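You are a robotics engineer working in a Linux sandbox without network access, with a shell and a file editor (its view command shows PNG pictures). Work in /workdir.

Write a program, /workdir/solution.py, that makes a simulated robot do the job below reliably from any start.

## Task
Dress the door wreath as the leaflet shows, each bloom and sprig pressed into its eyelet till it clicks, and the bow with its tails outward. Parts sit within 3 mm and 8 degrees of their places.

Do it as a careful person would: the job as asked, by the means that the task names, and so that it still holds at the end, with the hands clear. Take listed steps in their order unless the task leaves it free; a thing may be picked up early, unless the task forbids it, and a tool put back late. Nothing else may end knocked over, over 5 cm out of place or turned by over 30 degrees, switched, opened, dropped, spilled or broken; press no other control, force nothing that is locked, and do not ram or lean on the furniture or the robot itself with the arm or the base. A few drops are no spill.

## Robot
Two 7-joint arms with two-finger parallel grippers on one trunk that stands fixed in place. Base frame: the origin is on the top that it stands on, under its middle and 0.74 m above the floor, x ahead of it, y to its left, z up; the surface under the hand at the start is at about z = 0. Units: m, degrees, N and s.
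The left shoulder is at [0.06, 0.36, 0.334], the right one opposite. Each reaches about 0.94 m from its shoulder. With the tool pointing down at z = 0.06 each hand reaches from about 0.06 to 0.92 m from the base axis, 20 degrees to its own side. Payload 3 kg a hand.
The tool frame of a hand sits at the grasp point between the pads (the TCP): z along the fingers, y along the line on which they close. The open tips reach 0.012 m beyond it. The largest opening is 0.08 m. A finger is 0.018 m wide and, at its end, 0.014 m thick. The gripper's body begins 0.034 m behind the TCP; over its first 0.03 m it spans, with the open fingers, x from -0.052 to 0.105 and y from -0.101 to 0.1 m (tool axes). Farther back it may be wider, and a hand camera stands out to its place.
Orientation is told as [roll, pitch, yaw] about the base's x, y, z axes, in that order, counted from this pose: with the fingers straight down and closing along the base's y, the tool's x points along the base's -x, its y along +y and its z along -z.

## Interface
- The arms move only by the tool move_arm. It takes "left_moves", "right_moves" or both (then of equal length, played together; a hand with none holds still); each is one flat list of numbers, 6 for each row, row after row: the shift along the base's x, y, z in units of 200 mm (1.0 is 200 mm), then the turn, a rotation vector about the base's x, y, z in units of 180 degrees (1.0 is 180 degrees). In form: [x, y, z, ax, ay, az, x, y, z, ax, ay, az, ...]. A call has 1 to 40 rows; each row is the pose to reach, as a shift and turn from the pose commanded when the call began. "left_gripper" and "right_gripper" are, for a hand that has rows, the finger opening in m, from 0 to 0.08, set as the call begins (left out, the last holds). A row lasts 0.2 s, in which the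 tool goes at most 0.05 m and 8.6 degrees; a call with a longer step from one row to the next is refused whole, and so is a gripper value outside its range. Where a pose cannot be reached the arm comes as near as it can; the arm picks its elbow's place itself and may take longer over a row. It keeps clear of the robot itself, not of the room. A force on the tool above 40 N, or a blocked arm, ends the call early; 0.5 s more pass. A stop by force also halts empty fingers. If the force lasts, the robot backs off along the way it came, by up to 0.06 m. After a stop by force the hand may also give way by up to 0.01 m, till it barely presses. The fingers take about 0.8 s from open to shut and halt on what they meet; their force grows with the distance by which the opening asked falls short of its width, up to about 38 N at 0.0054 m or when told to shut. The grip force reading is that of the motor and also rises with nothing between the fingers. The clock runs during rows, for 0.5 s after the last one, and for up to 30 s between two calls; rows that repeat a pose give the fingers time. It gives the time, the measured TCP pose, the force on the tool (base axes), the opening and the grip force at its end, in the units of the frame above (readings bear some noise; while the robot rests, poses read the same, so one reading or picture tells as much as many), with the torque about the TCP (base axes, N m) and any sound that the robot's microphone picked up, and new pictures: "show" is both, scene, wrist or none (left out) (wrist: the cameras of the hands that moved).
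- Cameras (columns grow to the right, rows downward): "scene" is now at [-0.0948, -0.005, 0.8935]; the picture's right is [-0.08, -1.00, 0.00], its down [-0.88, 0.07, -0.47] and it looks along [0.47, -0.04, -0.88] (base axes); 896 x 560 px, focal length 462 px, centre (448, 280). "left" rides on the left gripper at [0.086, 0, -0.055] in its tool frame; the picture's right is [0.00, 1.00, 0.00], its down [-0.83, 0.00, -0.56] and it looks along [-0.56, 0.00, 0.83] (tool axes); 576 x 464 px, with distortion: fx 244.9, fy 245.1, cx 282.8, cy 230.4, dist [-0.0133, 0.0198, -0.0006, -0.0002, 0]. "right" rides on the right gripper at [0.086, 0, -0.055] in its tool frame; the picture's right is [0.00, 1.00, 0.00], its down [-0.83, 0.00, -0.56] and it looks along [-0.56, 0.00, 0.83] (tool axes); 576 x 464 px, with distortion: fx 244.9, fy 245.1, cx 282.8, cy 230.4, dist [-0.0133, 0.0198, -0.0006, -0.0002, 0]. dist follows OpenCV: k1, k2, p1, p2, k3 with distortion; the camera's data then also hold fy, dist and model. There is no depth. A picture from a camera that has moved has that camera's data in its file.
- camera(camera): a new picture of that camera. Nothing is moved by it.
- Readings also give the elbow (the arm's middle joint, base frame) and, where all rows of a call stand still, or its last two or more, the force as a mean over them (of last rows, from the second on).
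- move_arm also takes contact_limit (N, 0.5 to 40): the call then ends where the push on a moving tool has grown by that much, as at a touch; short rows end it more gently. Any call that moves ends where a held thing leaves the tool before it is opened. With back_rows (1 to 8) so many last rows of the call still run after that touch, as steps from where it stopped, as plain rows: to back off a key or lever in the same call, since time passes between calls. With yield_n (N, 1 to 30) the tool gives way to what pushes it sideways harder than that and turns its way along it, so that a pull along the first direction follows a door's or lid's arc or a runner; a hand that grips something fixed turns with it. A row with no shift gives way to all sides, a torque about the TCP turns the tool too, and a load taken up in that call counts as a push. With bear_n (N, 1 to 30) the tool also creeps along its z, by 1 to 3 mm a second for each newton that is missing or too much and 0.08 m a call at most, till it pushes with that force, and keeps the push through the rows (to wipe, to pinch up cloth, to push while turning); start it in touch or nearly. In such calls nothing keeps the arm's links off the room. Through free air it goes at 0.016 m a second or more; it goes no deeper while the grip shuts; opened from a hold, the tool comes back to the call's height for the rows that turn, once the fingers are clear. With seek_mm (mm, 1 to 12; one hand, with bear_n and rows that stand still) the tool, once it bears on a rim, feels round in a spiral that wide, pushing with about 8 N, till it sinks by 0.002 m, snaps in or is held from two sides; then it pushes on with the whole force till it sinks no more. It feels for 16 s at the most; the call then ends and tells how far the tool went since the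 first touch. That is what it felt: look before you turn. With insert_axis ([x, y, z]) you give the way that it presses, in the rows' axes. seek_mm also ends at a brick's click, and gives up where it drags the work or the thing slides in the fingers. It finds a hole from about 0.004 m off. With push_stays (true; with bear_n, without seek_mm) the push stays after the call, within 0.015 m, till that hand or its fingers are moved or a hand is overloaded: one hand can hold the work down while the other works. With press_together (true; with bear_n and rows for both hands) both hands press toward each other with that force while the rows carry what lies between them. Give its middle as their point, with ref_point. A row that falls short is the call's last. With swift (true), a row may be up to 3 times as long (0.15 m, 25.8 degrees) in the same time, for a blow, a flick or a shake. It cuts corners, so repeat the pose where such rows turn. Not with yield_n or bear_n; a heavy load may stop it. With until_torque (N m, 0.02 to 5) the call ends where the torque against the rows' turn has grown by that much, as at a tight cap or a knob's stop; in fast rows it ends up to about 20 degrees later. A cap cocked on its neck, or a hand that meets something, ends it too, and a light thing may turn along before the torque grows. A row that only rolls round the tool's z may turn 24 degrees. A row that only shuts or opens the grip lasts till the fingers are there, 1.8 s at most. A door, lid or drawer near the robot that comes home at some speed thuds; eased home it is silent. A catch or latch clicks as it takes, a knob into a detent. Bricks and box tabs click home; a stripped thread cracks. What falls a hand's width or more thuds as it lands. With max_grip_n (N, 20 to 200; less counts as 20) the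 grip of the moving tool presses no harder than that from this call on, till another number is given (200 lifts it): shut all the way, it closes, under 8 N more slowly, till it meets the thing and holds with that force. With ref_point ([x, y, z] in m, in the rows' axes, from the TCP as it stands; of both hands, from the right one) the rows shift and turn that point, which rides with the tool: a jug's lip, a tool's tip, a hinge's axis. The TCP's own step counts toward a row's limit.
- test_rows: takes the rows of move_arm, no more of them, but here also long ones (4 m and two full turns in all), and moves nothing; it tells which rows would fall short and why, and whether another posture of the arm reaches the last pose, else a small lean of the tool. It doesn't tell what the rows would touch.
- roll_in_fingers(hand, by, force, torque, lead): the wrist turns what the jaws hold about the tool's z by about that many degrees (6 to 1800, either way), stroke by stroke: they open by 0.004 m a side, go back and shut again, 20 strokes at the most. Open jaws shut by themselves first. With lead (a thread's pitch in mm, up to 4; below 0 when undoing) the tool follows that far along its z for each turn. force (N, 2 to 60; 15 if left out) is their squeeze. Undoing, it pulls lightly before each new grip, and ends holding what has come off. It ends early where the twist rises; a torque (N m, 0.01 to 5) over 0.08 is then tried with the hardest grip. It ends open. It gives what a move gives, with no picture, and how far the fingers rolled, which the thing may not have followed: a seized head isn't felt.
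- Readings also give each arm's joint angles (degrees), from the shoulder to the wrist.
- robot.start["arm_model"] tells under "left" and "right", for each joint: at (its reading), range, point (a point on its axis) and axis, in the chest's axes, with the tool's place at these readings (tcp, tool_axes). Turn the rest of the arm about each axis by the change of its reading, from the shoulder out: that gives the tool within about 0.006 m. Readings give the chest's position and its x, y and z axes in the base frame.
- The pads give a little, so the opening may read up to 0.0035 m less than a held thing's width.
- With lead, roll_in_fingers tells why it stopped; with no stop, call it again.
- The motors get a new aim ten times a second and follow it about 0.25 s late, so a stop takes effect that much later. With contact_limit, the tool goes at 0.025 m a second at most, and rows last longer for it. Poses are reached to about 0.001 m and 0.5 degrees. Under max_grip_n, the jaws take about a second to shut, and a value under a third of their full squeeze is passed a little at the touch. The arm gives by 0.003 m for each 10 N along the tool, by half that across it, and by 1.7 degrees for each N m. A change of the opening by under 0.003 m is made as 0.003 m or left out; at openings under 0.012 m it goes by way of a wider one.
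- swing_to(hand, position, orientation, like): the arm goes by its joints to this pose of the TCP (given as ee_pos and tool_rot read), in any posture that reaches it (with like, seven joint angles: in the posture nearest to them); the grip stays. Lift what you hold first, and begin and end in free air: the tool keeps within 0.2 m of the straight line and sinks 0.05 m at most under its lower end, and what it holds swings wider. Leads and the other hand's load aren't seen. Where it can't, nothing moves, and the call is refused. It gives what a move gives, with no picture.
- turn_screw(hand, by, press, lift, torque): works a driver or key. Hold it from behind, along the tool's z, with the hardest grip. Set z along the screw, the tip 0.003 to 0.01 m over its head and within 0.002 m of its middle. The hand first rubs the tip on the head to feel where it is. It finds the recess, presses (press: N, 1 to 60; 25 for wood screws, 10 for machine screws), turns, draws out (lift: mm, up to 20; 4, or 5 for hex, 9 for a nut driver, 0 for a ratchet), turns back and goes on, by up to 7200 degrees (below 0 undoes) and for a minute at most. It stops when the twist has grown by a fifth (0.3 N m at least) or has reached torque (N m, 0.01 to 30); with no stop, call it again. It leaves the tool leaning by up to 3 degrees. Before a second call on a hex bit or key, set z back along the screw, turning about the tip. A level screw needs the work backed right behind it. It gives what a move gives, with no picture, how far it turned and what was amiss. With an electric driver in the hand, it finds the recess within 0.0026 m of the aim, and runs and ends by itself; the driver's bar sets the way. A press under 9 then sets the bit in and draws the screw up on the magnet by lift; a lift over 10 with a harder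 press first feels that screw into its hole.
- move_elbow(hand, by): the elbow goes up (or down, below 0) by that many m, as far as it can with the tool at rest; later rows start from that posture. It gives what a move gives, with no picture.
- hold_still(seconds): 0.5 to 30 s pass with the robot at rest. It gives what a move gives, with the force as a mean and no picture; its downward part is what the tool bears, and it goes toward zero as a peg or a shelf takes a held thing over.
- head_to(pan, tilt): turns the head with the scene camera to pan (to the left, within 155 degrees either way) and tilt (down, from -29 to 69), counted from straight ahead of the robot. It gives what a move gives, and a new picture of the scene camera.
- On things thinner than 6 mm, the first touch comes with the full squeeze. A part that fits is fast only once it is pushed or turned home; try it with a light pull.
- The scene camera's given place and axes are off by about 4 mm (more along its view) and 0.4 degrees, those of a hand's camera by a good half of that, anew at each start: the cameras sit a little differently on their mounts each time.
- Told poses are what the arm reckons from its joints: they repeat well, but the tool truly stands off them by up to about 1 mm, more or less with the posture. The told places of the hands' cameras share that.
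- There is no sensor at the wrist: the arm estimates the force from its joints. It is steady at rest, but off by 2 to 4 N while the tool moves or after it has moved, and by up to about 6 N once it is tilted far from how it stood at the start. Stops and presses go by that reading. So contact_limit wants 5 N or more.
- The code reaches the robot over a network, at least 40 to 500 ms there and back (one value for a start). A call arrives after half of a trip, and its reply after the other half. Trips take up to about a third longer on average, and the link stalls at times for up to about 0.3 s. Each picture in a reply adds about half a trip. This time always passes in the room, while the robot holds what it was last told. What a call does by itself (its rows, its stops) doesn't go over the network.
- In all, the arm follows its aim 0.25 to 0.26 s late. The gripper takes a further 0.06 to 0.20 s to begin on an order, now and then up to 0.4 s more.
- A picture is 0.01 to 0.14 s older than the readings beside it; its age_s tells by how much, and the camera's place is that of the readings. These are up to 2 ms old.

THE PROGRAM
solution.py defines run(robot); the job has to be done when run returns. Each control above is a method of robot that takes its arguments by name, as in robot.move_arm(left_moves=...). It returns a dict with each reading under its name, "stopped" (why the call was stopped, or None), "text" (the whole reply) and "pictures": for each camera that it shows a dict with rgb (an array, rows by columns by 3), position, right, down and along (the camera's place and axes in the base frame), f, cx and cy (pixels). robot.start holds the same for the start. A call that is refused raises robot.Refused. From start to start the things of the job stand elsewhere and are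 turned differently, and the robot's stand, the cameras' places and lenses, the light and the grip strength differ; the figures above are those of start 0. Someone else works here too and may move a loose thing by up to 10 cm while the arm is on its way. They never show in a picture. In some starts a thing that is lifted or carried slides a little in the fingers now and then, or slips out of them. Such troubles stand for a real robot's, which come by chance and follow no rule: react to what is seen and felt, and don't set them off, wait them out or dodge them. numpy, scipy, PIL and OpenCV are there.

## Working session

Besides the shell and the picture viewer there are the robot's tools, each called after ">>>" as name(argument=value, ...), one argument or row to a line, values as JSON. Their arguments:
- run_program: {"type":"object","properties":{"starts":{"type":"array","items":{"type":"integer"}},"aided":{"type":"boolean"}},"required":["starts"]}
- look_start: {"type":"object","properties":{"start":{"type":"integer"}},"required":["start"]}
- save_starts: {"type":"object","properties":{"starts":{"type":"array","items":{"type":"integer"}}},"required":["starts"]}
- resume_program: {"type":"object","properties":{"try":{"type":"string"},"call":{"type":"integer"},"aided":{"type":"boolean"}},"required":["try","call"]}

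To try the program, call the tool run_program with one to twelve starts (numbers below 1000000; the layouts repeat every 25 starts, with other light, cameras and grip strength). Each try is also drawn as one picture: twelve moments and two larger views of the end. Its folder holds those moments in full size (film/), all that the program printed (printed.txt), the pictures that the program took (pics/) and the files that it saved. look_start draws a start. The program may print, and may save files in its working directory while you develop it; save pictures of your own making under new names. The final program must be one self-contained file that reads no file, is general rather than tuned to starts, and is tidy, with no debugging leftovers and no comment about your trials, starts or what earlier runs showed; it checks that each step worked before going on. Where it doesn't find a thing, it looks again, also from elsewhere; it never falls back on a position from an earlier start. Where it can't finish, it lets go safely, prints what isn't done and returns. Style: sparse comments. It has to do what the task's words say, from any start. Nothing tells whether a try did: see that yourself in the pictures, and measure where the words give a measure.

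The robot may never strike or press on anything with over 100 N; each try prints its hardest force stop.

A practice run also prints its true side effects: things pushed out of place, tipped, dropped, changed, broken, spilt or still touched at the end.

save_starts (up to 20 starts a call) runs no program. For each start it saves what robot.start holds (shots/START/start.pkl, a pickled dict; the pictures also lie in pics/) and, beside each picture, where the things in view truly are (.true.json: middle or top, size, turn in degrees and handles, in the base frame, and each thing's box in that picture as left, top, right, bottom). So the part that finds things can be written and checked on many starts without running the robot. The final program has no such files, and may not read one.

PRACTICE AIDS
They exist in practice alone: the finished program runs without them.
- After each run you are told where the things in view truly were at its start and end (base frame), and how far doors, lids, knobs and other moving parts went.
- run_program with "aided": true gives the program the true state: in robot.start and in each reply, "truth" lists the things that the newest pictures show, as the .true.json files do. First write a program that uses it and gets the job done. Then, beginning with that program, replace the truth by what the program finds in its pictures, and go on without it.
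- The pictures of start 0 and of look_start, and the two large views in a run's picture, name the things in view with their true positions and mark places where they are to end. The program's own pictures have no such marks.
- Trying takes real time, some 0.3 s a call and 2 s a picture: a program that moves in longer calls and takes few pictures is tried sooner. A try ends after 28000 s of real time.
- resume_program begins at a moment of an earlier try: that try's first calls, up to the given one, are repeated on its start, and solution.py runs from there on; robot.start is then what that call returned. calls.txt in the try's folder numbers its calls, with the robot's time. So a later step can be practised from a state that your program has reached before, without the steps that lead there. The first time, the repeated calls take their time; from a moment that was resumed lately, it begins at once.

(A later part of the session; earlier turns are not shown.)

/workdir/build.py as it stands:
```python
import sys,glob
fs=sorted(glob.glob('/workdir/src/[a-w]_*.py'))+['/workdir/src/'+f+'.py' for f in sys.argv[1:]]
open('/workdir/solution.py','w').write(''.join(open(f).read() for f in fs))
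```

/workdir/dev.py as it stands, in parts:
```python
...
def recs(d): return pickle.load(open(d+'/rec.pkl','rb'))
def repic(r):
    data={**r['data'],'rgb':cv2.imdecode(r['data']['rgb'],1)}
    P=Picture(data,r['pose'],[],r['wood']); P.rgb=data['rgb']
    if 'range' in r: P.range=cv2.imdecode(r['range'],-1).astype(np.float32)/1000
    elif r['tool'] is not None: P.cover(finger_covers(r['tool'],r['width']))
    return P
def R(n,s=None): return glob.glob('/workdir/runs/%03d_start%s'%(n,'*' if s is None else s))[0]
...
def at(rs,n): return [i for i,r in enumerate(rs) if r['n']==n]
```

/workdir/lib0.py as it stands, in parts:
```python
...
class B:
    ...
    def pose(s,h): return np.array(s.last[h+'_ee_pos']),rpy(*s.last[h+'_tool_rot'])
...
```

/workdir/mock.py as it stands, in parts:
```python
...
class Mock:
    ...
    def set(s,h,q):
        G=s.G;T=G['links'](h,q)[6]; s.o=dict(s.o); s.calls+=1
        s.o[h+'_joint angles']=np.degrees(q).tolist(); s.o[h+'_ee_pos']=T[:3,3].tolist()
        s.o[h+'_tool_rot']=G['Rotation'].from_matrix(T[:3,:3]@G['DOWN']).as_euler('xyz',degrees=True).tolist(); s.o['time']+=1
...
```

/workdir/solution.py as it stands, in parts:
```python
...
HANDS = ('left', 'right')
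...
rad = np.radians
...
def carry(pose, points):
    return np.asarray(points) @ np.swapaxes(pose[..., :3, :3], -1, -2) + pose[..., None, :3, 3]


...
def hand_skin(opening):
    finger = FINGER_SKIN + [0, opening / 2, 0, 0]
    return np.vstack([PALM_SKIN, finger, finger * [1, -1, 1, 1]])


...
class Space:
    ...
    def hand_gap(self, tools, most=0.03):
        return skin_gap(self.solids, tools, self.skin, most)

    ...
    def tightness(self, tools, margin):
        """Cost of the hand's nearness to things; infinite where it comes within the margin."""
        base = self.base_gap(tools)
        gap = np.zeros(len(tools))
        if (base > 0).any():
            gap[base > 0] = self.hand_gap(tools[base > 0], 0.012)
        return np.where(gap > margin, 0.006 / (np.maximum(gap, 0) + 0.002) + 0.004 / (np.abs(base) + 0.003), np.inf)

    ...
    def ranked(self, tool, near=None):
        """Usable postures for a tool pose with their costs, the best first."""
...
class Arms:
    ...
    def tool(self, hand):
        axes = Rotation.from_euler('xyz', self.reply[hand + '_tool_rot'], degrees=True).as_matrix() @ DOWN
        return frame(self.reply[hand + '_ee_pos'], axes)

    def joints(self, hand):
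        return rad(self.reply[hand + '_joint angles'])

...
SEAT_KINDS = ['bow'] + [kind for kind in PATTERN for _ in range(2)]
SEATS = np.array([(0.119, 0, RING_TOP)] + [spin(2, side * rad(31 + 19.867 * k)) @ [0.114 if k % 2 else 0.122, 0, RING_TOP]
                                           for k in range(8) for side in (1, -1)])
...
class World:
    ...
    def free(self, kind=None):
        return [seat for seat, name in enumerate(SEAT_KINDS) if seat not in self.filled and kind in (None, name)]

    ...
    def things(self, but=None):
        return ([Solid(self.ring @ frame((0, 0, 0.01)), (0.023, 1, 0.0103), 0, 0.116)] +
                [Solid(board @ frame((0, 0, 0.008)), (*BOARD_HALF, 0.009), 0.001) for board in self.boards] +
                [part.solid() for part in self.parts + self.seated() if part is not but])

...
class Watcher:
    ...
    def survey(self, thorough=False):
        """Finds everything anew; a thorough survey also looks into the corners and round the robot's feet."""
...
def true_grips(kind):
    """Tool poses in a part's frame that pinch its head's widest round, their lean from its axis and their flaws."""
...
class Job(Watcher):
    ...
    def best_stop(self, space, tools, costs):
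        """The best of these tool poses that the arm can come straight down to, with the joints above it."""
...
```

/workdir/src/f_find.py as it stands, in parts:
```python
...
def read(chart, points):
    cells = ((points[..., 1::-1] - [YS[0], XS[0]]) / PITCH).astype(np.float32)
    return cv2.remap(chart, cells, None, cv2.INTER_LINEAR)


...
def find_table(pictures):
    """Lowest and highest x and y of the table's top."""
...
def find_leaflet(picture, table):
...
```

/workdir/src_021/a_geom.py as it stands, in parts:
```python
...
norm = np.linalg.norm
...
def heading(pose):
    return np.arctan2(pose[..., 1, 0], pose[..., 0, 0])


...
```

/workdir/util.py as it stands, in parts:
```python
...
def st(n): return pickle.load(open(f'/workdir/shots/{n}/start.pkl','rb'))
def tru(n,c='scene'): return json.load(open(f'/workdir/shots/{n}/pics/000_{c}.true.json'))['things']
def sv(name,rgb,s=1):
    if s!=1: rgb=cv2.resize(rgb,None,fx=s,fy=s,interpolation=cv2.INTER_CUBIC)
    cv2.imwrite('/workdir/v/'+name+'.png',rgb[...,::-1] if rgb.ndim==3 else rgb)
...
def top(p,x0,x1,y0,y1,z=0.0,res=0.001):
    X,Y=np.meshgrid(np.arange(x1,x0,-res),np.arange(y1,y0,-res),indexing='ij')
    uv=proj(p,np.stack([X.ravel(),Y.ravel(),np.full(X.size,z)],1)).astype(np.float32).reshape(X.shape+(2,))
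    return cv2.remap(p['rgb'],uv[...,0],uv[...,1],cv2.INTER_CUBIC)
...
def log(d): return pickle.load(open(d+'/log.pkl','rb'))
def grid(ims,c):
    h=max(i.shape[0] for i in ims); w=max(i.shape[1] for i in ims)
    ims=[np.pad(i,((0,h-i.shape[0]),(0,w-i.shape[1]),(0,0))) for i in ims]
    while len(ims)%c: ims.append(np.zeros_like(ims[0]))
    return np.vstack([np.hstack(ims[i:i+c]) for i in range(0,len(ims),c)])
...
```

```bash
cd /workdir && cat > K <<'E'
#!/bin/bash
# K run start from to : compact log between call numbers
./L $1 $2 | awk -v a=$3 -v b=$4 '{ if (match($0,/^ *#[0-9]+/)) { s=substr($0,RSTART,RLENGTH); gsub(/[ #]/,"",s); n=s+0 } if (n>=a && n<=b) print }' | grep -v "${X:-REFUSED}" | sed -E 's/ \([0-9.]+s\)//; s/ t[0-9]+ / /; s/tip moved \[[^]]*\] core \[[^]]*\] //; s/ q \[.*//; s/\[ +/[/g; s/ +/ /g; s/; the commanded pose.*//; s/.contact_limit.: //'
E
chmod +x K; X="check_ring\|REFUSED\|go {" ./K 25 3 215 400 | cut -c1-120
```

```text
#216 measure pompom tilt 0 /0 err [0.6 -0.2 -0.6] at [105 222 24] fits [0.78 0.78] pic 67
#216 plan_grip right lean -20 slant 20 cost 2.7
#218 measure pompom tilt 0 /0 err [1. -0.6 -0.5] at [106 222 25] fits [0.77 0.8 0.78] pic 68
#220 measure pompom tilt 1 /0 err [0.7 -0.8 -0.6] at [105 222 24] fits [0.75 0.81 0.79 0.74] pic 69
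#224 feel tilt 0 /1 err [1.2 -1.8 0.1] turn 0.6 fit 0.61 w 36.0 pic 70
#226 feel tilt 1 /1 err [1.9 -0.7 1. ] turn 0.6 fit 0.55 w 36.0 pic 71
#227 feel tilt 0 /1 err [1.6 -0.5 0.6] turn 0.1 fit 0.45 w 36.0 pic 72
#227 enter: Setback the pompom has turned in the fingers
#235 set_down at [360.2 -583.5 25.6] tilt 0
#239 survey ring [330.5 -82.1] 174.9 pin[206 -432] pom[360 -583] n=8
#239 plan_grip left lean -10 slant 10 cost 2.1
#244 measure pompom tilt 0 /0 err [0.5 -0. -0.5] at [259 -357 31] fits [0.88] pic 77
#246 measure pompom tilt 0 /0 err [0.1 -0.2 -0.5] at [259 -357 31] fits [0.88 0.84] pic 78
#250 feel tilt 1 /0 err [-0.5 -0.2 0.1] turn 0.8 fit 0.68 w 36.5 pic 79
#253 feel tilt 2 /1 err [-0.4 -0.4 0.9] turn 1.9 fit 0.69 w 36.5 pic 80
#254 feel tilt 2 /1 err [-0.5 -0.7 -0.1] turn 2.1 fit 0.64 w 36.5 pic 81
#256 enter True seat 5 depth 3.2 cost 1.6 slant 10
#261 press seat 5 pompom ==========
#261 plan_grip left lean -10 slant 10 cost 2.0
#263 measure pompom tilt 0 /0 err [0.1 0.2 -0.5] at [329 128 31] fits [0.85] pic 83
#265 measure pompom tilt 0 /0 err [0.2 -0.1 -0.5] at [329 127 31] fits [0.85 0.86] pic 84
#269 feel tilt 1 /1 err [0.3 -0.2 0.6] turn 1.0 fit 0.65 w 36.5 pic 85
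#271 feel tilt 1 /1 err [-0.8 -0.3 0.2] turn 0.9 fit 0.77 w 36.0 pic 86
#272 feel tilt 1 /1 err [-0.8 0.5 0. ] turn 1.4 fit 0.76 w 36.0 pic 87
#274 enter True seat 6 depth 2.1 cost 1.9 slant 9
#279 press seat 6 pompom ==========
#279 plan_grip left lean -15 slant 15 cost 2.4
#282 measure pompom tilt 0 /0 err [-1.3 0.9 -0.5] at [327 -431 31] fits [0.87] pic 89
#284 measure pompom tilt 0 /0 err [-1.4 0.8 -0.4] at [327 -431 31] fits [0.88 0.8 ] pic 90
#288 feel tilt 0 /0 err [-1.6 1. 0. ] turn 0.6 fit 0.72 w 35.7 pic 91
#297 set_down at [439.5 420.2 30. ] tilt 0
#301 measure pompom tilt 0 /0 err [0.4 0. -0.8] at [438 422 24] fits [0.77 0.78] pic 94
#301 plan_grip left lean -10 slant 10 cost 1.6
#303 measure pompom tilt 0 /0 err [0.5 -0.3 -1. ] at [438 421 24] fits [0.77 0.78 0.75] pic 95
#305 measure pompom tilt 0 /0 err [0.8 -0.4 -0.9] at [438 421 24] fits [0.77 0.77 0.75 0.74] pic 96
#309 feel tilt 1 /2 err [0.7 -0.5 0. ] turn 1.3 fit 0.69 w 36.5 pic 97
#316 set_down at [440.1 420.2 24.9] tilt 1
#320 measure pompom tilt 0 /0 err [-0.6 0.1 -0.8] at [439 421 24] fits [0.78 0.81] pic 100
#320 plan_grip left lean -10 slant 10 cost 1.5
#322 measure pompom tilt 0 /0 err [-0.6 -0.2 -0.7] at [439 420 24] fits [0.78 0.82 0.75] pic 101
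#324 measure pompom tilt 0 /0 err [-0.8 -0.3 -0.8] at [439 420 24] fits [0.78 0.82 0.75 0.73] pic 102
#328 feel tilt 1 /1 err [-0.2 -0.6 -1.1] turn 0.8 fit 0.76 w 36.0 pic 103
#336 set_down at [440.1 419.8 24.4] tilt 1
#340 measure pompom tilt 0 /0 err [0.6 -0.4 -0.7] at [439 419 24] fits [0.8 0.82] pic 106
#340 plan_grip left lean -10 slant 10 cost 1.6
#343 measure pompom tilt 0 /0 err [0.7 -0.7 -0.7] at [439 419 24] fits [0.79 0.82 0.76] pic 107
#345 measure pompom tilt 0 /0 err [0.8 -0.8 -0.7] at [439 419 24] fits [0.79 0.81 0.77 0.74] pic 108
#349 feel tilt 0 /0 err [0.8 -1.2 -0.6] turn 0.4 fit 0.76 w 36.2 pic 109
#357 set_down at [440.3 420.4 24.5] tilt 1
#361 measure pompom tilt 0 /0 err [0.4 0.3 -0.8] at [439 420 24] fits [0.78 0.8 ] pic 112
#361 plan_grip left lean -10 slant 10 cost 1.5
#363 measure pompom tilt 0 /0 err [0.2 -0.2 -0.9] at [439 419 24] fits [0.77 0.82 0.77] pic 113
#365 measure pompom tilt 0 /0 err [0.4 -0.3 -0.8] at [439 419 24] fits [0.76 0.81 0.76 0.79] pic 114
#369 feel tilt 1 /1 err [-0. -1. -0.9] turn 1.0 fit 0.78 w 36.5 pic 115
#376 set_down at [439.9 420.4 24.1] tilt 1
#376 fit_next: Setback the pompom does not go in
#383 survey ring [330. -81.9] 174.9 pin[206 -432] pom[439 420] pom[360 -583] n=6
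#387 measure pompom tilt 0 /0 err [-1.2 -0.3 -0.7] at [357 -583 24] fits [0.85 0.83] pic 121
#387 plan_grip right lean -10 slant 10 cost 1.4
#390 measure pompom tilt 0 /0 err [-1.2 -0.6 -0.7] at [357 -583 24] fits [0.84 0.83 0.82] pic 122
#392 measure pompom tilt 0 /0 err [-1.6 -0.5 -0.7] at [357 -583 24] fits [0.84 0.82 0.82 0.78] pic 123
#396 feel tilt 2 /2 err [-1. -0.8 0.1] turn 1.9 fit 0.60 w 36.0 pic 124
#398 feel tilt 0 /0 err [0.6 1.1 -0.5] turn 0.3 fit 0.59 w 36.0 pic 125
#399 feel tilt 2 /1 err [0.9 0.7 -1.3] turn 1.9 fit 0.61 w 36.0 pic 126
```

```bash
cd /workdir && cat > mv.py <<'E'
from dev import *
import sys
for s in sys.argv[2:]:
    rs=recs(R(int(sys.argv[1]),s)); last={}
    for r in rs:
        for t in r['truth'] or []:
            if 'ring' in t['name'] or 'board' in t['name']:
                c=np.array(t['centre']); key=[k for k,v in last.items() if k[0]==t['name'] and norm(v-c)<.13]
                if key and norm(last[key[0]]-c)>.004: print(s,r['n'],t['name'],np.round(last[key[0]]*1e3),np.round((c-last[key[0]])*1e3))
                last[key[0] if key else (t['name'],len(last))]=c
print(rs[0]['truth'][:3])
E
python mv.py 25 0 1 2 3 4 5 6 7 8 9 10 11
```

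```text
1 49 wreath ring [ 353. -166.   10.] [4. 1. 0.]
7 108 wreath ring [ 361. -181.   10.] [-2. -4.  0.]
11 70 wreath ring [ 326. -225.   10.] [4. 0. 0.]
[{'name': 'wreath ring', 'centre': [0.326, -0.225, 0.01], 'size': [0.278, 0.297, 0.02], 'yaw': -90.0, 'tilt': 0, 'foot_top_z': [0.0, 0.02]}, {'name': 'leaf sprig', 'centre': [0.279, 0.122, 0.025], 'size': [0.036, 0.036, 0.037], 'yaw': -90.0, 'tilt': 0, 'foot_top_z': [0.006, 0.043]}, {'name': 'pompom flower', 'centre': [0.291, -0.58, 0.025], 'size': [0.038, 0.038, 0.037], 'yaw': -88.0, 'tilt': 0, 'foot_top_z': [0.006, 0.043]}]
```

```bash
cd /workdir && cat mock.py; cat > off.py <<'E'
import runpy,sys,time,os,pickle,glob
from mock import Mock
from util import log
import numpy as np
def job(n):
    d=os.getcwd(); os.chdir('/tmp'); G=runpy.run_path('/workdir/solution.py'); os.chdir(d)
    G=G['run'].__globals__
    L=log(glob.glob(f'/workdir/runs/01[67]_start{n}')[0]); T=list({tuple(t['centre']):t for _,o in L for t in o['truth']}.values())
    m=Mock(G,n); J=G['Job'](G['Spy'](m))
    o=dict(L[1][1]); o['pictures']={**o['pictures'],**L[0][1]['pictures']}; m.o=o; J.arms.reply=o
    J.rest={h:J.arms.joints(h) for h in G['HANDS']}; J.arms.aim={h:J.arms.tool(h) for h in G['HANDS']}
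    J.survey(); return G,J,T
E
python build.py x_dev; cat > t1.py <<'E'
from off import *
G,J,T=job(3); globals().update({k:v for k,v in G.items() if k[0]!='_'})
W=J.world
W.filled=set(i for i,k in enumerate(SEAT_KINDS) if k in('bow','sprig','red rose'))|{5,6}
W.parts=[p for p in W.parts if p.kind=='pink rose']
print(W.free('pompom'),carry(W.ring,SEATS)[W.free('pompom')], W.table, W.leaflet[:3,3])
grips,lean,flaws=true_grips('pompom'); i=np.argmin(flaws+np.abs(lean+rad(10)))
for hand in HANDS:
  space=J.space(hand,W.things(),hand_skin(.043))
  for seat in W.free('pompom'):
    tools=np.array([W.seat(seat,t) for t in rad(np.arange(0,360,10))])@grips[i]
    print(hand,seat,'gap',np.round(space.hand_gap(tools)*1e3,1)[::2],'\n n',[len(space.ranked(t)[0]) for t in tools[::2]], J.best_stop(space,tools,space.tightness(tools,.0015)) is not None)
E
python t1.py
```

```text
import pickle, numpy as np
class Mock:
    class Refused(Exception): pass
    def __init__(s,G,n=0):
        s.G=G; s.start=pickle.load(open(f'/workdir/shots/{n}/start.pkl','rb')); s.o=dict(s.start); s.calls=0
    def set(s,h,q):
        G=s.G;T=G['links'](h,q)[6]; s.o=dict(s.o); s.calls+=1
        s.o[h+'_joint angles']=np.degrees(q).tolist(); s.o[h+'_ee_pos']=T[:3,3].tolist()
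        s.o[h+'_tool_rot']=G['Rotation'].from_matrix(T[:3,:3]@G['DOWN']).as_euler('xyz',degrees=True).tolist(); s.o['time']+=1
    def swing_to(s,hand,position,orientation,like): s.set(hand,np.radians(like)); return s.o
    def move_arm(s,**k):
        G=s.G
        for h in('left','right'):
            if h+'_moves' in k:
                q=np.radians(s.o[h+'_joint angles']);T=G['links'](h,q)[6]
                for r in np.reshape(k[h+'_moves'],(-1,6)):
                    g=G['frame'](T[:3,3]+r[:3]*.2,G['rotation'](r[3:]*np.pi)@T[:3,:3]);p=G['follow'](h,q,g,1)
                    if p is None: print('mock: short');break
                    q=p[-1]
                s.set(h,q)
                if h+'_gripper' in k: s.o[h+'_grip_width']=k[h+'_gripper']
        return s.o
    def test_rows(s,**k): return {'text':'every row is in reach'}
    def camera(s,**k): return s.o
    def head_to(s,**k): return s.o
    def hold_still(s,**k): return s.o
[13, 14] [[ 0.4411 -0.1492  0.0203]
 [ 0.4509 -0.0284  0.0203]] [[-0.052 -0.734]
 [ 0.74   0.576]] [ 0.5426 -0.0572 -0.    ]
left 13 gap [  4.2   4.2  -1.  -11.2 -12.4 -13.3  -3.3   4.2   4.2   4.2   4.2  -2.1 -12.6 -12.5 -12.2  -2.3   4.2   4.2] 
 n [12, 18, 29, 32, 35, 35, 35, 35, 37, 38, 40, 39, 38, 38, 36, 29, 19, 14] True
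left 14 gap [  4.2   4.2   4.2  -3.3 -13.3 -12.4 -11.2  -1.    4.2   4.2   4.2   4.2  -2.3 -12.2 -12.5 -12.6  -2.1   4.2] 
 n [19, 16, 25, 36, 37, 40, 38, 39, 40, 45, 44, 44, 47, 47, 44, 38, 28, 23] True
right 13 gap [  4.2   4.2  -1.  -11.2 -12.4 -13.3  -3.3   4.2   4.2   4.2   4.2  -2.1 -12.6 -12.5 -12.2  -2.3   4.2   4.2] 
 n [70, 59, 55, 53, 52, 51, 40, 27, 27, 32, 40, 48, 83, 119, 97, 82, 91, 87] True
right 14 gap [  4.2   4.2   4.2  -3.3 -13.3 -12.4 -11.2  -1.    4.2   4.2   4.2   4.2  -2.3 -12.2 -12.5 -12.6  -2.1   4.2] 
 n [46, 45, 46, 46, 42, 43, 39, 30, 19, 20, 25, 30, 40, 51, 67, 78, 63, 56] True
```

```bash
cd /workdir && cat > t2.py <<'E'
from dev import *
for s in (3,5,9,11):
  rs=recs(R(25,s)); out=[]
  for i,r in enumerate(rs[:-2]):
    if r['camera']=='scene' and rs[i+1]['camera']=='left' and rs[i+2]['camera']=='right':
        P=[repic(x) for x in rs[i:i+3]]; T=find_table(P); Lf=find_leaflet(P[0],T)
        out.append('#%d T%.0f L%.0f,%.0f,%.0f'%(r['n'],T[1,0]*1e3,Lf[0,3]*1e3,Lf[1,3]*1e3,np.degrees(heading(Lf))))
        if len(out)>5: break
  print(s,out,[ (t['centre'],t['yaw']) for t in rs[0]['truth'] if 'leaf' in t['name'] and 'sprig' not in t['name']])
E
python t2.py
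```

```text
3 ['#6 T742 L544,-54,-2', '#238 T738 L458,-37,-2', '#382 T738 L546,-58,0', '#529 T740 L451,-33,-4'] []
5 ['#7 T684 L488,-161,-3', '#89 T684 L399,-362,-2', '#156 T680 L487,-160,-3', '#234 T684 L407,-184,7', '#236 T684 L490,-196,-0', '#265 T682 L446,-164,-4'] [([0.586, -0.174, 0.133], -91.0)]
9 ['#6 T720 L528,43,0', '#271 T724 L457,75,-9', '#350 T724 L520,36,2', '#419 T724 L455,75,-9', '#439 T724 L526,41,1', '#543 T724 L440,147,3'] []
11 ['#7 T690 L502,-228,1', '#186 T690 L347,-542,8', '#191 T684 L499,-231,-0', '#350 T688 L383,-412,12', '#419 T684 L498,-226,-1', '#493 T688 L430,-235,8'] []
```

```bash
cd /workdir && X="REFUSED\|go {" ./K 25 2 283 302 | cut -c1-120; echo; X="REFUSED\|go {" ./K 25 2 520 545 | cut -c1-120; echo; X="check_ring\|REFUSED" ./K 25 4 255 295 | cut -c1-140;  echo; X="check_ring\|REFUSED" ./K 25 5 60 160 | cut -c1-140
```

```text
#283 measure pompom tilt 39 /48 err [0.9 -2.2 -0.7] at [136 26 18] fits [0.73 0.84 0.85 0.82] pic 92
#287 feel tilt 40 /48 err [0.5 -1.2 -1.2] turn 0.7 fit 0.86 w 35.9 pic 93
#295 feel tilt 1 /8 err [-1.1 0.6 -0.2] turn 0.9 fit 0.78 w 35.9 pic 94
#295 check_ring n False seat 5 moved [0. 0.]
#295 enter: Setback the ring is not where it was
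 #299 ! swing_to ['stopped (right hand): the held thing left the tool
#299 set_down: Setback the right arm was stopped on its way

#526 measure pompom tilt 0 /0 err [0.1 -0.4 -0.6] at [332 14 30] fits [0.86] pic 156
#528 measure pompom tilt 0 /0 err [0.3 -0.3 -0.6] at [332 14 30] fits [0.86 0.87] pic 157
#532 feel tilt 2 /0 err [-0.1 -0.4 -0.3] turn 1.8 fit 0.80 w 36.5 pic 158
#534 feel tilt 1 /2 err [-0.3 -0.1 -0.7] turn 1.3 fit 0.82 w 36.5 pic 159
#534 check_ring n False seat 13 moved [0. 0.]
#534 enter: Setback the ring is not where it was
#543 set_down at [440.5 303.7 24. ] tilt 0

#263 measure pompom tilt 50 /49 err [-3.5 0.6 -1.2] at [200 302 17] fits [0.77 0.76] pic 82
#263 plan_grip right lean 25 slant 25 cost 6.9
#266 measure pompom tilt 40 /49 err [0.2 -0.3 1.1] at [195 303 20] fits [0.77 0.74 0.7 ] pic 83
#266 plan_grip right lean -45 slant 8 cost 9.4
#269 measure pompom tilt 40 /49 err [0.2 -0.2 1.1] at [195 303 20] fits [0.77 0.73 0.7 0.61] pic 84
#271 measure pompom tilt 44 /49 err [0.8 -0.5 2.1] at [195 303 20] fits [0.77 0.72 0.71 0.61 0.7 ] pic 85
 #272 ! move_arm ["right hand out of reach, approached as far as the arm can: row 2 (row 2: the arm would meet the robot's body; short by 0.
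#273 fit_next: Setback the pompom is not in the fingers
#283 survey ring [321.3 29.1] -1.6 pin[182 -284] pom[202 302] n=7
#288 measure pompom tilt 41 /49 err [-0.2 0.8 -0.9] at [194 304 18] fits [0.53 0.81] pic 90
#288 plan_grip right lean -50 slant 16 cost 11.3
#290 measure: Setback the pompom is not where it was seen

#61 measure bow tilt 20 /20 err [0.6 0.3 -0.4] at [444 290 23] fits [0.93 0.87 0.91] pic 18
#63 measure bow tilt 20 /20 err [0.6 0.3 -0.4] at [444 290 23] fits [0.93 0.87 0.92 0.93] pic 19
#67 feel tilt 21 /19 err [0.4 0.1 -0.5] turn 0.3 fit 0.90 w 70.0 pic 20
#70 feel tilt 0 /2 err [0. -0.4 -0.5] turn 0.2 fit 0.90 w 70.0 pic 21
#71 feel tilt 0 /2 err [1.1 0. -0.2] turn 0.1 fit 0.90 w 70.0 pic 22
 go {7} ok False off [-0.4 -0.1 4.3] F [0.1 0.8 1. ] 
 go {'seek_mm': 4} ok False off [2.3 -1.7 -10.2] F [-1.1 -1.5 1.4] 
#74 enter True seat 0 depth 10.4 cost 4.3 slant 10
 go {26} ok True off [0.2 -0.3 7.2] F [-3.2 5.4 17.3] snap
#79 press seat 0 bow ==========
#83 measure sprig tilt 53 /53 err [1.1 0.3 -1. ] at [419 -59 15] fits [0.8 0.8] pic 25
#83 plan_grip: Setback the sprig is out of reach
#96 survey ring [303.7 -231. ] -2.2 red[178 -220] pin[136 -566] spr[419 -59] spr[342 -626] pom[-120 -252] pom[64 74] pom[134 -484] n=16
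#109 measure sprig tilt 58 /54 err [0.1 0.6 -1.5] at [344 -641 14] fits [0.79 0.73] pic 31
#109 plan_grip right lean -25 slant 33 cost 4.3
#111 measure sprig tilt 58 /54 err [0.2 0.6 -2. ] at [344 -641 14] fits [0.78 0.73 0.78] pic 32
#113 measure sprig tilt 57 /54 err [0.2 0.4 -2.2] at [344 -642 14] fits [0.77 0.74 0.78 0.79] pic 33
#117 feel tilt 57 /54 err [-0.7 -0.2 -1.3] turn 1.0 fit 0.81 w 33.2 pic 34
 go {6} ok False off [-0.1 0.2 1.7] F [-1.3 -1.4 -0.8] 
#125 set_down at [219.9 -719.8 24.7] tilt 1
#131 measure sprig tilt 0 /0 err [-0.4 0.4 -1. ] at [219 -719 24] fits [0.8 0.8] pic 37
#131 plan_grip right lean -10 slant 10 cost 1.3
#133 measure sprig tilt 0 /0 err [-0.4 0.2 -1. ] at [219 -719 24] fits [0.79 0.81 0.78] pic 38
#135 measure sprig tilt 0 /0 err [-0.4 0.1 -1. ] at [219 -719 24] fits [0.79 0.81 0.79 0.79] pic 39
#139 feel tilt 1 /1 err [-1.1 -0.4 0.2] turn 0.7 fit 0.83 w 33.7 pic 40
#142 feel tilt 1 /1 err [0.2 -1.1 -0.6] turn 0.3 fit 0.83 w 33.6 pic 41
#143 feel tilt 0 /1 err [0. -1.4 -0.1] turn 0.3 fit 0.84 w 33.6 pic 42
 go {7} ok True off [0.2 -0.1 -0.3] F [-0.1 0.6 0.3] 
#145 enter True seat 9 depth 4.8 cost 2.2 slant 10
 go {26} ok False off [0.4 0.3 6.8] F [0.6 0.6 1. ] 
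#150 press: Setback the sprig did not click
#160 survey ring [302.5 -230.7] 178.0 pin[136 -566] spr[265 -115] spr[419 -59] pom[134 -484] pom[64 74] pom[-120 -252] n=16
#160 plan_grip left lean -5 slant 5 cost 2.2
```

```bash
cd /workdir && cat > t3.py <<'E'
from dev import *
for s in range(12):
  rs=recs(R(25,s)); log_=open(R(25,s)+'/dev.txt').read()
  T0=[t for r in rs[:4] for t in r['truth'] or []]; C0=np.array([t['centre'] for t in T0]); out=[]; seen=[]
  for r in rs[4:]:
    for t in r['truth'] or []:
        c=np.array(t['centre'])
        if c[2]<.04 and norm(C0-c,axis=1).min()>.012 and not any(norm(c-x)<.03 for x in seen):
            ring=[np.array(u['centre']) for u in T0 if 'ring' in u['name']][0]
            if abs(norm((c-ring)[:2])-.118)>.02: seen.append(c); out.append('#%d %s %d,%d'%(r['n'],t['name'][:8],c[0]*1e3,c[1]*1e3))
  print(s,out[:7])
E
python t3.py; cat > t4.py <<'E'
from dev import *
rs=recs(R(25,2)); ims=[]
for i in (94,159):
    p=repic(rs[i]); ims.append(p.rgb)
sv('a',grid(ims,2))
E
python t4.py
```

```text
0 ['#66 leaf spr 527,-236', '#107 leaf spr 404,-476', '#301 wreath r 388,300', '#619 wreath r 346,221', '#663 wreath r 404,526']
1 []
2 ['#220 pompom f 183,46', '#275 pompom f 137,32', '#304 pompom f 235,-653', '#327 pompom f 245,-688', '#467 pompom f 276,-674', '#543 pompom f 441,304']
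3 ['#235 pompom f 359,-583', '#297 pompom f 438,422']
4 []
5 ['#26 bloom bo 318,57', '#47 wreath b 448,297', '#79 wreath b 171,-228', '#125 leaf spr 220,-720', '#216 bloom an 316,-512', '#715 pompom f 333,108', '#842 pompom f 377,89']
6 ['#42 wreath b 342,-179', '#63 wreath b 440,323', '#328 wreath b 318,-651']
7 ['#305 leaf spr 248,-258']
8 []
9 ['#83 leaf spr 421,-455', '#309 pompom f 400,525', '#811 wreath r 340,7', '#1348 wreath r 366,468']
10 []
11 ['#26 bloom bo 315,50', '#94 leaf spr 206,246', '#376 leaf spr 219,-728', '#419 leaf spr 252,-716', '#561 wreath b 188,-223', '#688 wreath r 300,-694']
```

View /workdir/v/a.png

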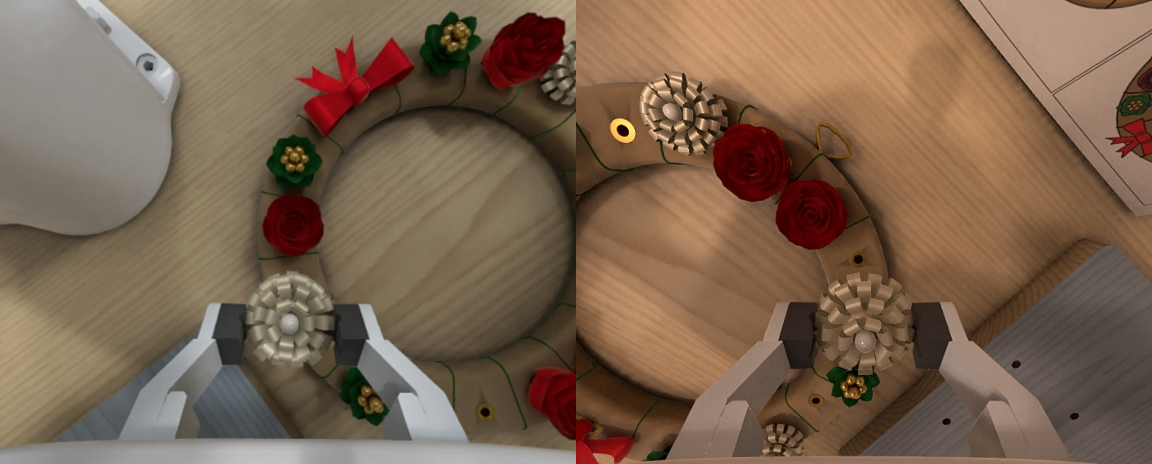

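```bash
cd /workdir && ./K 25 2 0 10 | cut -c1-200;  X="check_ring\|REFUSED" ./K 25 2 208 284 | cut -c1-140; cat > t3.py <<'E'
from dev import *
rs=recs(R(25,2))
for r in rs[:95]:
    t=[(np.array(t['centre'])*1e3).astype(int).tolist()+[t['tilt']] for t in r['truth'] or [] if 'pompom' in t['name'] and t['centre'][0]<.2 and abs(t['centre'][1])<.2]
    if t and t!=globals().get('l'): print(r['n'],t); l=t
E
python t3.py
```

```text
#7 survey ring [284.1 -182.6] -179.9 red[184 152] pom[150 74] pom[174 -518] n=17
#208 press seat 3 red rose ==========
#216 measure pompom tilt 0 /0 err [1.7 -0.2 -0.6] at [151 72 24] fits [0.79 0.81] pic 69
#216 plan_grip right lean -10 slant 10 cost 1.4
#218 measure pompom tilt 0 /0 err [1.9 -0.1 -0.5] at [151 73 25] fits [0.79 0.81 0.77] pic 70
#220 measure: Setback the pompom is not where it was seen
#226 survey ring [285.6 -179.9] 179.4 pom[186 40] pom[174 -518] n=8
#231 measure pompom tilt 0 /0 err [0.8 -0.8 -0.4] at [170 -525 25] fits [0.84 0.8 ] pic 76
#231 plan_grip right lean -10 slant 10 cost 2.1
#235 measure pompom tilt 0 /0 err [0.7 -0.9 -0.3] at [170 -525 25] fits [0.83 0.81 0.81] pic 77
#237 measure pompom tilt 0 /0 err [0.6 -1. -0.2] at [170 -526 25] fits [0.83 0.81 0.81 0.78] pic 78
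#241 feel tilt 2 /1 err [0.7 -1. -0. ] turn 1.3 fit 0.74 w 35.9 pic 79
#247 feel tilt 3 /2 err [1.3 0.4 2. ] turn 2.5 fit 0.74 w 35.4 pic 80
#248 feel tilt 1 /2 err [0.9 -0.2 0.1] turn 0.6 fit 0.74 w 35.4 pic 81
 go {7} ok True off [-0.1 0.1 1.2] F [-2.2 -2.1 3.1] 
#250 enter True seat 6 depth 3.3 cost 1.9 slant 10
 go {26} ok True off [0.4 0.2 7.3] F [-5.6 -5.1 21.7] snap
#255 press seat 6 pompom ==========
#259 measure pompom tilt 43 /48 err [0.9 1. 0.8] at [189 39 19] fits [0.78 0.77] pic 84
#259 plan_grip right lean -25 slant 19 cost 4.0
#261 measure pompom tilt 41 /48 err [1. 0.5 0.5] at [189 39 19] fits [0.77 0.78 0.8 ] pic 85
#263 measure pompom tilt 39 /48 err [1.4 0.3 1.2] at [189 38 20] fits [0.76 0.78 0.8 0.73] pic 86
#267 feel tilt 39 /48 err [1.2 -1. 2.8] turn 1.2 fit 0.69 w 36.2 pic 87
 go {6} ok False off [0.2 -0.4 4.5] F [0. 0.2 1.5] 
#275 set_down at [140.2 43.6 27.5] tilt 1
#279 measure pompom tilt 38 /48 err [0.6 -1.5 0.4] at [136 26 19] fits [0.76 0.84] pic 90
#279 plan_grip right lean 35 slant 18 cost 5.5
#281 measure pompom tilt 40 /48 err [0.7 -1.9 -0. ] at [136 26 18] fits [0.74 0.85 0.84] pic 91
#283 measure pompom tilt 39 /48 err [0.9 -2.2 -0.7] at [136 26 18] fits [0.73 0.84 0.85 0.82] pic 92
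1 [[150, 73, 19, 0]]
220 [[183, 46, 14, 48]]
225 [[186, 42, 14, 48]]
267 [[186, 43, 89, 48]]
275 [[137, 32, 14, 48]]
287 [[138, 31, 89, 48]]
```

```bash
cd /workdir && cat > t4.py <<'E'
from dev import *
ims=[]
rs=recs(R(25,5)); ims+= [repic(rs[i]).rgb for i in (24,25)]
rs=recs(R(25,9)); i=at(rs,266)[0]; ims+= [repic(rs[j]).rgb for j in (i-1,i)]
rs=recs(R(25,0)); ims+= [repic(rs[27]).rgb]
p=st(18)['pictures']['scene']; ims.append(top(p,-.05,.4,-.6,-.04,.02,.001))
print([(t['name'],t['centre']) for t in tru(18) if 'rose' in t['name'] and t['centre'][0]<.25])
sv('a',grid([cv2.resize(i,(460,370),interpolation=cv2.INTER_AREA) for i in ims],3))
E
python t4.py
```

```text
[('wreath rose', [0.175, 0.325, 0.021]), ('wreath rose', [0.167, -0.273, 0.021])]
```

View /workdir/v/a.png

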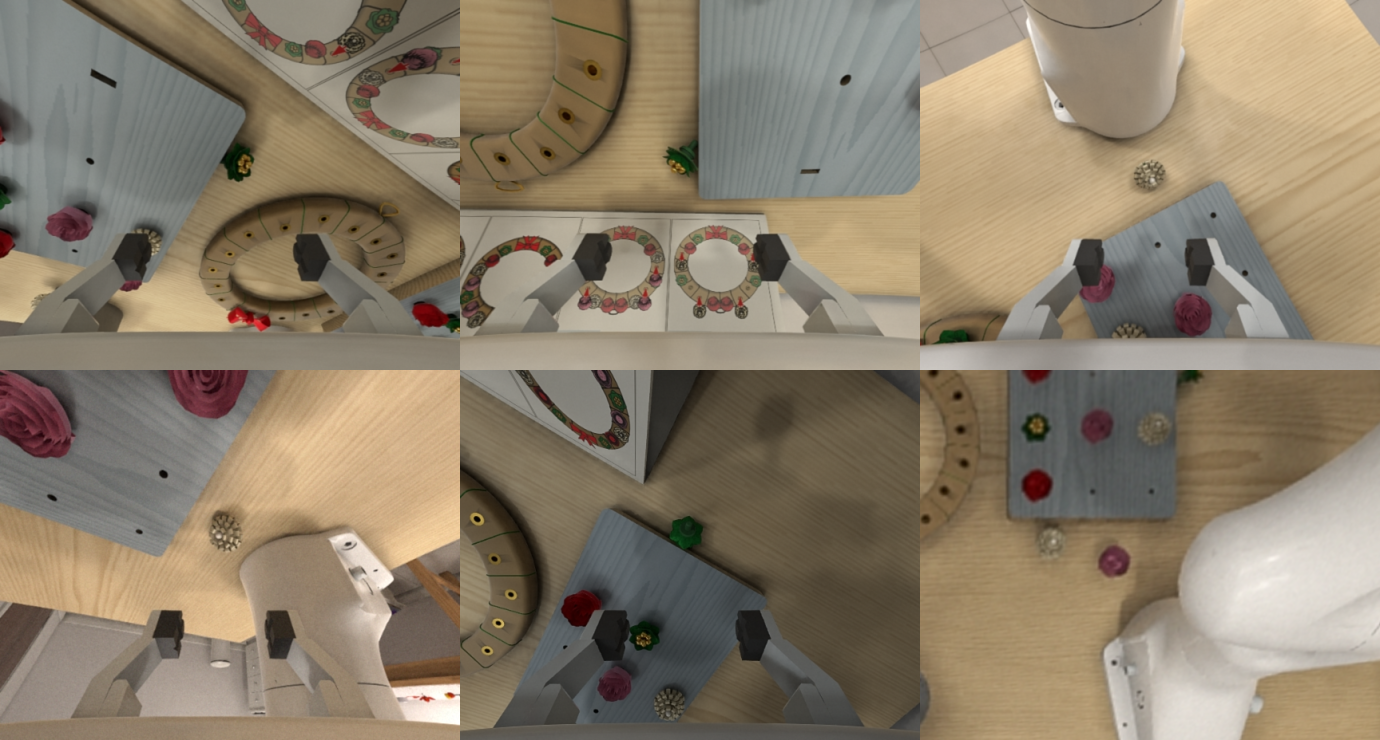

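```bash
cd /workdir && cat > t3.py <<'E'
from dev import *
for s,n,c in ((5,145,(265,-115)),(9,720,None)):
  rs=recs(R(25,s)); l=None
  for r in rs:
    if n-6<=r['n']<n+22:
      t=[(np.array(t['centre'])*1e3).astype(int).tolist()+[t['tilt']] for t in r['truth'] or [] if (c and norm(np.array(t['centre'][:2])*1e3-c)<25) or (not c and 'pompom' in t['name'])]
      if t and t!=l: print(s,r['n'],t); l=t
E
python t3.py; ./K 25 5 180 228 | grep -v check_ring | cut -c1-130 | tail -22;  ./K 25 9 715 745 | cut -c1-130; grep FINAL runs/025_start5/dev.txt; grep -n "^14[5-9]\|^15[0-2]" runs/025_start5/calls.txt | cut -c1-250
```

```text
5 142 [[265, -114, 84, 1]]
5 143 [[265, -114, 51, 1]]
5 150 [[265, -114, 27, 0]]
9 715 [[300, 125, 27, 0], [180, 331, 14, 49], [394, 516, 14, 48], [299, -105, 27, 1]]
9 719 [[300, 125, 27, 0], [180, 331, 14, 49], [394, 515, 89, 47], [299, -105, 27, 1]]
9 722 [[300, 125, 27, 0], [180, 331, 14, 49], [446, -51, 83, 8], [299, -105, 27, 1]]
9 723 [[300, 125, 27, 0], [180, 331, 14, 49], [446, -51, 50, 8], [299, -105, 27, 1]]
9 731 [[300, 125, 27, 0], [180, 331, 14, 49], [443, -53, 32, 2], [297, -105, 27, 0]]
#183 measure sprig tilt 0 /0 err [0.2 -0.7 -0.5] at [352 -512 31] fits [0.82] pic 54
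#185 measure sprig tilt 0 /0 err [0.1 -0.6 -0.5] at [352 -512 31] fits [0.82 0.82] pic 55
#189 feel tilt 1 /1 err [0.8 -0.8 0.8] turn 0.8 fit 0.86 w 33.8 pic 56
#191 feel tilt 0 /0 err [-0.7 -0.2 0.9] turn 0.1 fit 0.86 w 33.8 pic 57
#192 feel tilt 0 /0 err [-0.8 -0.1 0.7] turn 0.2 fit 0.86 w 33.8 pic 58
 go {7} ok True off [-0.1 -0.1 1.2] F [-2.5 -0.1 3.7] 
#194 enter True seat 10 depth 3.3 cost 2.0 slant 5
 go {26} ok True off [0.2 -0.1 7.5] F [-4.6 -5.5 21.6] snap
#199 press seat 10 sprig ==========
#206 measure sprig tilt 3 /0 err [0.6 -0.1 -1.5] at [265 -114 31] fits [0.82 0.81] pic 61
#206 plan_grip left lean -10 slant 8 cost 1.7
#208 measure sprig tilt 2 /0 err [0.5 -0.1 -1.5] at [265 -115 32] fits [0.81 0.81 0.82] pic 62
#210 measure sprig tilt 1 /0 err [0.3 -0.1 -1.6] at [265 -115 31] fits [0.81 0.81 0.82 0.81] pic 63
#214 feel tilt 1 /0 err [0.9 -0.3 -0.4] turn 1.0 fit 0.86 w 33.1 pic 64
#216 feel tilt 0 /1 err [0.5 0.2 -0.1] turn 0.3 fit 0.87 w 33.1 pic 65
#217 feel tilt 0 /1 err [1.1 0.4 -0.2] turn 0.1 fit 0.88 w 33.1 pic 66
 go {7} ok True off [0.2 -0.4 1.2] F [-0.2 1.1 3.4] 
#219 enter True seat 9 depth 3.3 cost 2.1 slant 10
 go {26} ok True off [0.4 -0.7 6.6] F [-1.1 4.2 12.9] snap
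#224 press seat 9 sprig ==========
#228 measure sprig tilt 55 /53 err [1.1 0.4 -1. ] at [419 -59 15] fits [0.81 0.77] pic 69
#228 plan_grip: Setback the sprig is out of reach
#715 measure pompom tilt 39 /48 err [-0.4 -0.2 -0.6] at [391 512 18] fits [0.71 0.79 0.76 0.77] pic 233
#719 feel tilt 39 /47 err [-0.8 -0.2 0.4] turn 0.3 fit 0.79 w 36.4 pic 234
#722 feel tilt 0 /8 err [-0. 0.6 1.1] turn 0.1 fit 0.73 w 36.4 pic 235
#722 check_ring n 2 seat 13 moved [-0.2 -0.4]
#723 feel tilt 1 /8 err [0.1 0. -0.7] turn 0.8 fit 0.61 w 36.4 pic 236
#723 check_ring n 1 seat 13 moved [0. 0.]
 go {7} ok False off [-0.1 -0.2 3.3] F [-0.2 -0.1 0.6] 
 #726 ! move_arm ['the left tool went since the first touch: [-0.0025, -0.0053, -0.0061]']
 go {'seek_mm': 4} ok True off [-2.6 -5.5 -6.3] F [3.9 -2.1 5.4] 
#726 enter True seat 13 depth 7.5 cost 1.9 slant 15
 go {26} ok False off [-0.6 0.5 10.3] F [2.5 0.2 2.6] 
#731 press: Setback the pompom did not click
#737 survey ring [340.4 10. ] 179.9 pom[184 329] pom[330 -102] n=6
#740 fit_next: Setback the pompom is not where it was seen
#740 plan_grip right lean -10 slant 10 cost 1.6
FINAL 12 2:spr z27 t0 3:ros z29 t0 4:ros z29 t0 7:ros z29 t1 8:ros z29 t0 9:spr z27 t0 10:spr z27 t0 11:ros z29 t1 12:ros z29 t1 15:ros z29 t0
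145:145 322.4 s move_arm
146:146 323.9 s move_arm
147:147 325.4 s move_arm
148:148 326.6 s move_arm
149:149 327.9 s move_arm
150:150 330.6 s swing_to
151:151 333.7 s swing_to
152:152 338.0 s swing_to
1450:1450 3050.3 s move_arm
1451:1451 3051.5 s move_arm
1452:1452 3054.0 s swing_to
1453:1453 3057.3 s swing_to
1454:1454 3058.6 s head_to
1455:1455 3059.8 s move_arm
1456:1456 3064.2 s head_to
```

```bash
cd /workdir && grep -h "out of reach, appr" runs/025_start*/dev.txt | cut -c1-220 | head -5; sed -n 268,276p runs/025_start4/calls.txt; cat src/x_probe.py | head -30; grep -c "" runs/025_start4/printed.txt; python - <<'E'
from dev import *
rs=recs(R(25,4))
for i in (84,85,86): print(rs[i]['n'], rs[i]['camera'], rs[i]['tool'][:3,3] if rs[i]['tool'] is not None else None, rs[i]['tool'][:3,:3].round(2).tolist() if rs[i]['tool'] is not None else None)
E
```

```text
   #272 ! move_arm ["right hand out of reach, approached as far as the arm can: row 2 (row 2: the arm would meet the robot's body; short by 0.003 m and 2.0 degrees)"]
   #464 ! move_arm ['right hand out of reach, approached as far as the arm can: row 3 (row 3: joint 5, 6 at its end (1 is at the shoulder); short by 0.002 m and 3.0 degree']
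   #466 ! move_arm ['right hand out of reach, approached as far as the arm can: row 2 (row 2: joint 5, 6 at its end (1 is at the shoulder); short by 0.009 m and 0.0 degree']
268 456.6 s move_arm
269 457.7 s test_rows
270 458.8 s move_arm
271 461.0 s move_arm
272 462.4 s move_arm
273 464.9 s move_arm
274 466.3 s move_arm
275 470.1 s swing_to
276 472.3 s swing_to


import re
def run(robot):
    r = Spy(robot); J = Job(r); A = J.arms; out = []
    for hand in HANDS:
        A.go(hand, pointing((0.38, np.clip(A.aim[hand][1, 3], -0.36, 0.5), 0.34)), rest_pose(hand), step=0.04, opening=0.056)
    print({h: np.degrees(A.joints(h)).round() for h in HANDS})
    A.go('right', pointing((0.35, -0.1, 0.3)), pointing((0.3, 0.05, 0.15)), step=0.04)
    B = SHOULDER['left'] * [1, 1, 0]
    rs = 0.2 - 0.003 * np.arange(38)
    for opening in (0.056, 0.044):
      A.go('right', opening=opening)
      for az in (-15, -40, -65, -90):
        u = spin(2, rad(az)) @ X
        for pitch, dy, z in ((0, 0, .03), (15, 0, .03), (30, 0, .03), (45, 0, .03), (55, 0, .03), (45, 30, .03), (45, -30, .03), (45, 60, .03), (45, -60, .03), (45, 0, .018), (45, 0, .07), (30, 30, .03), (30, -30, .03), (-25, 180, .03), (-25, 150, .03), (-10, 180, .03), (0, 90, .03)):
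            if opening < .05 and abs(pitch) < 20: continue
            yaw = az + dy
            poses = [pointing(B + x * u + z * Z, rad(yaw), rad(pitch)) for x in rs]
            pre = [blend(A.aim['right'], shifted(poses[0], .03 * u + .05 * Z), s) for s in (.5, 1)]
            t = r.r.test_rows(right_moves=A.numbers('right', pre + poses))['text']
            out.append((opening, az, pitch, dy, z, poses, t))
    pickle.dump((out, {h: A.joints(h) for h in HANDS}), open('probe.pkl', 'wb'))
18
269 right [0.2025 0.303  0.0992] [[1.0, -0.0, -0.09], [0.01, -0.99, 0.12], [-0.09, -0.12, -0.99]]
271 right [0.2031 0.3031 0.0601] [[1.0, -0.01, -0.1], [0.0, -0.99, 0.11], [-0.1, -0.11, -0.99]]
282 scene None None
```

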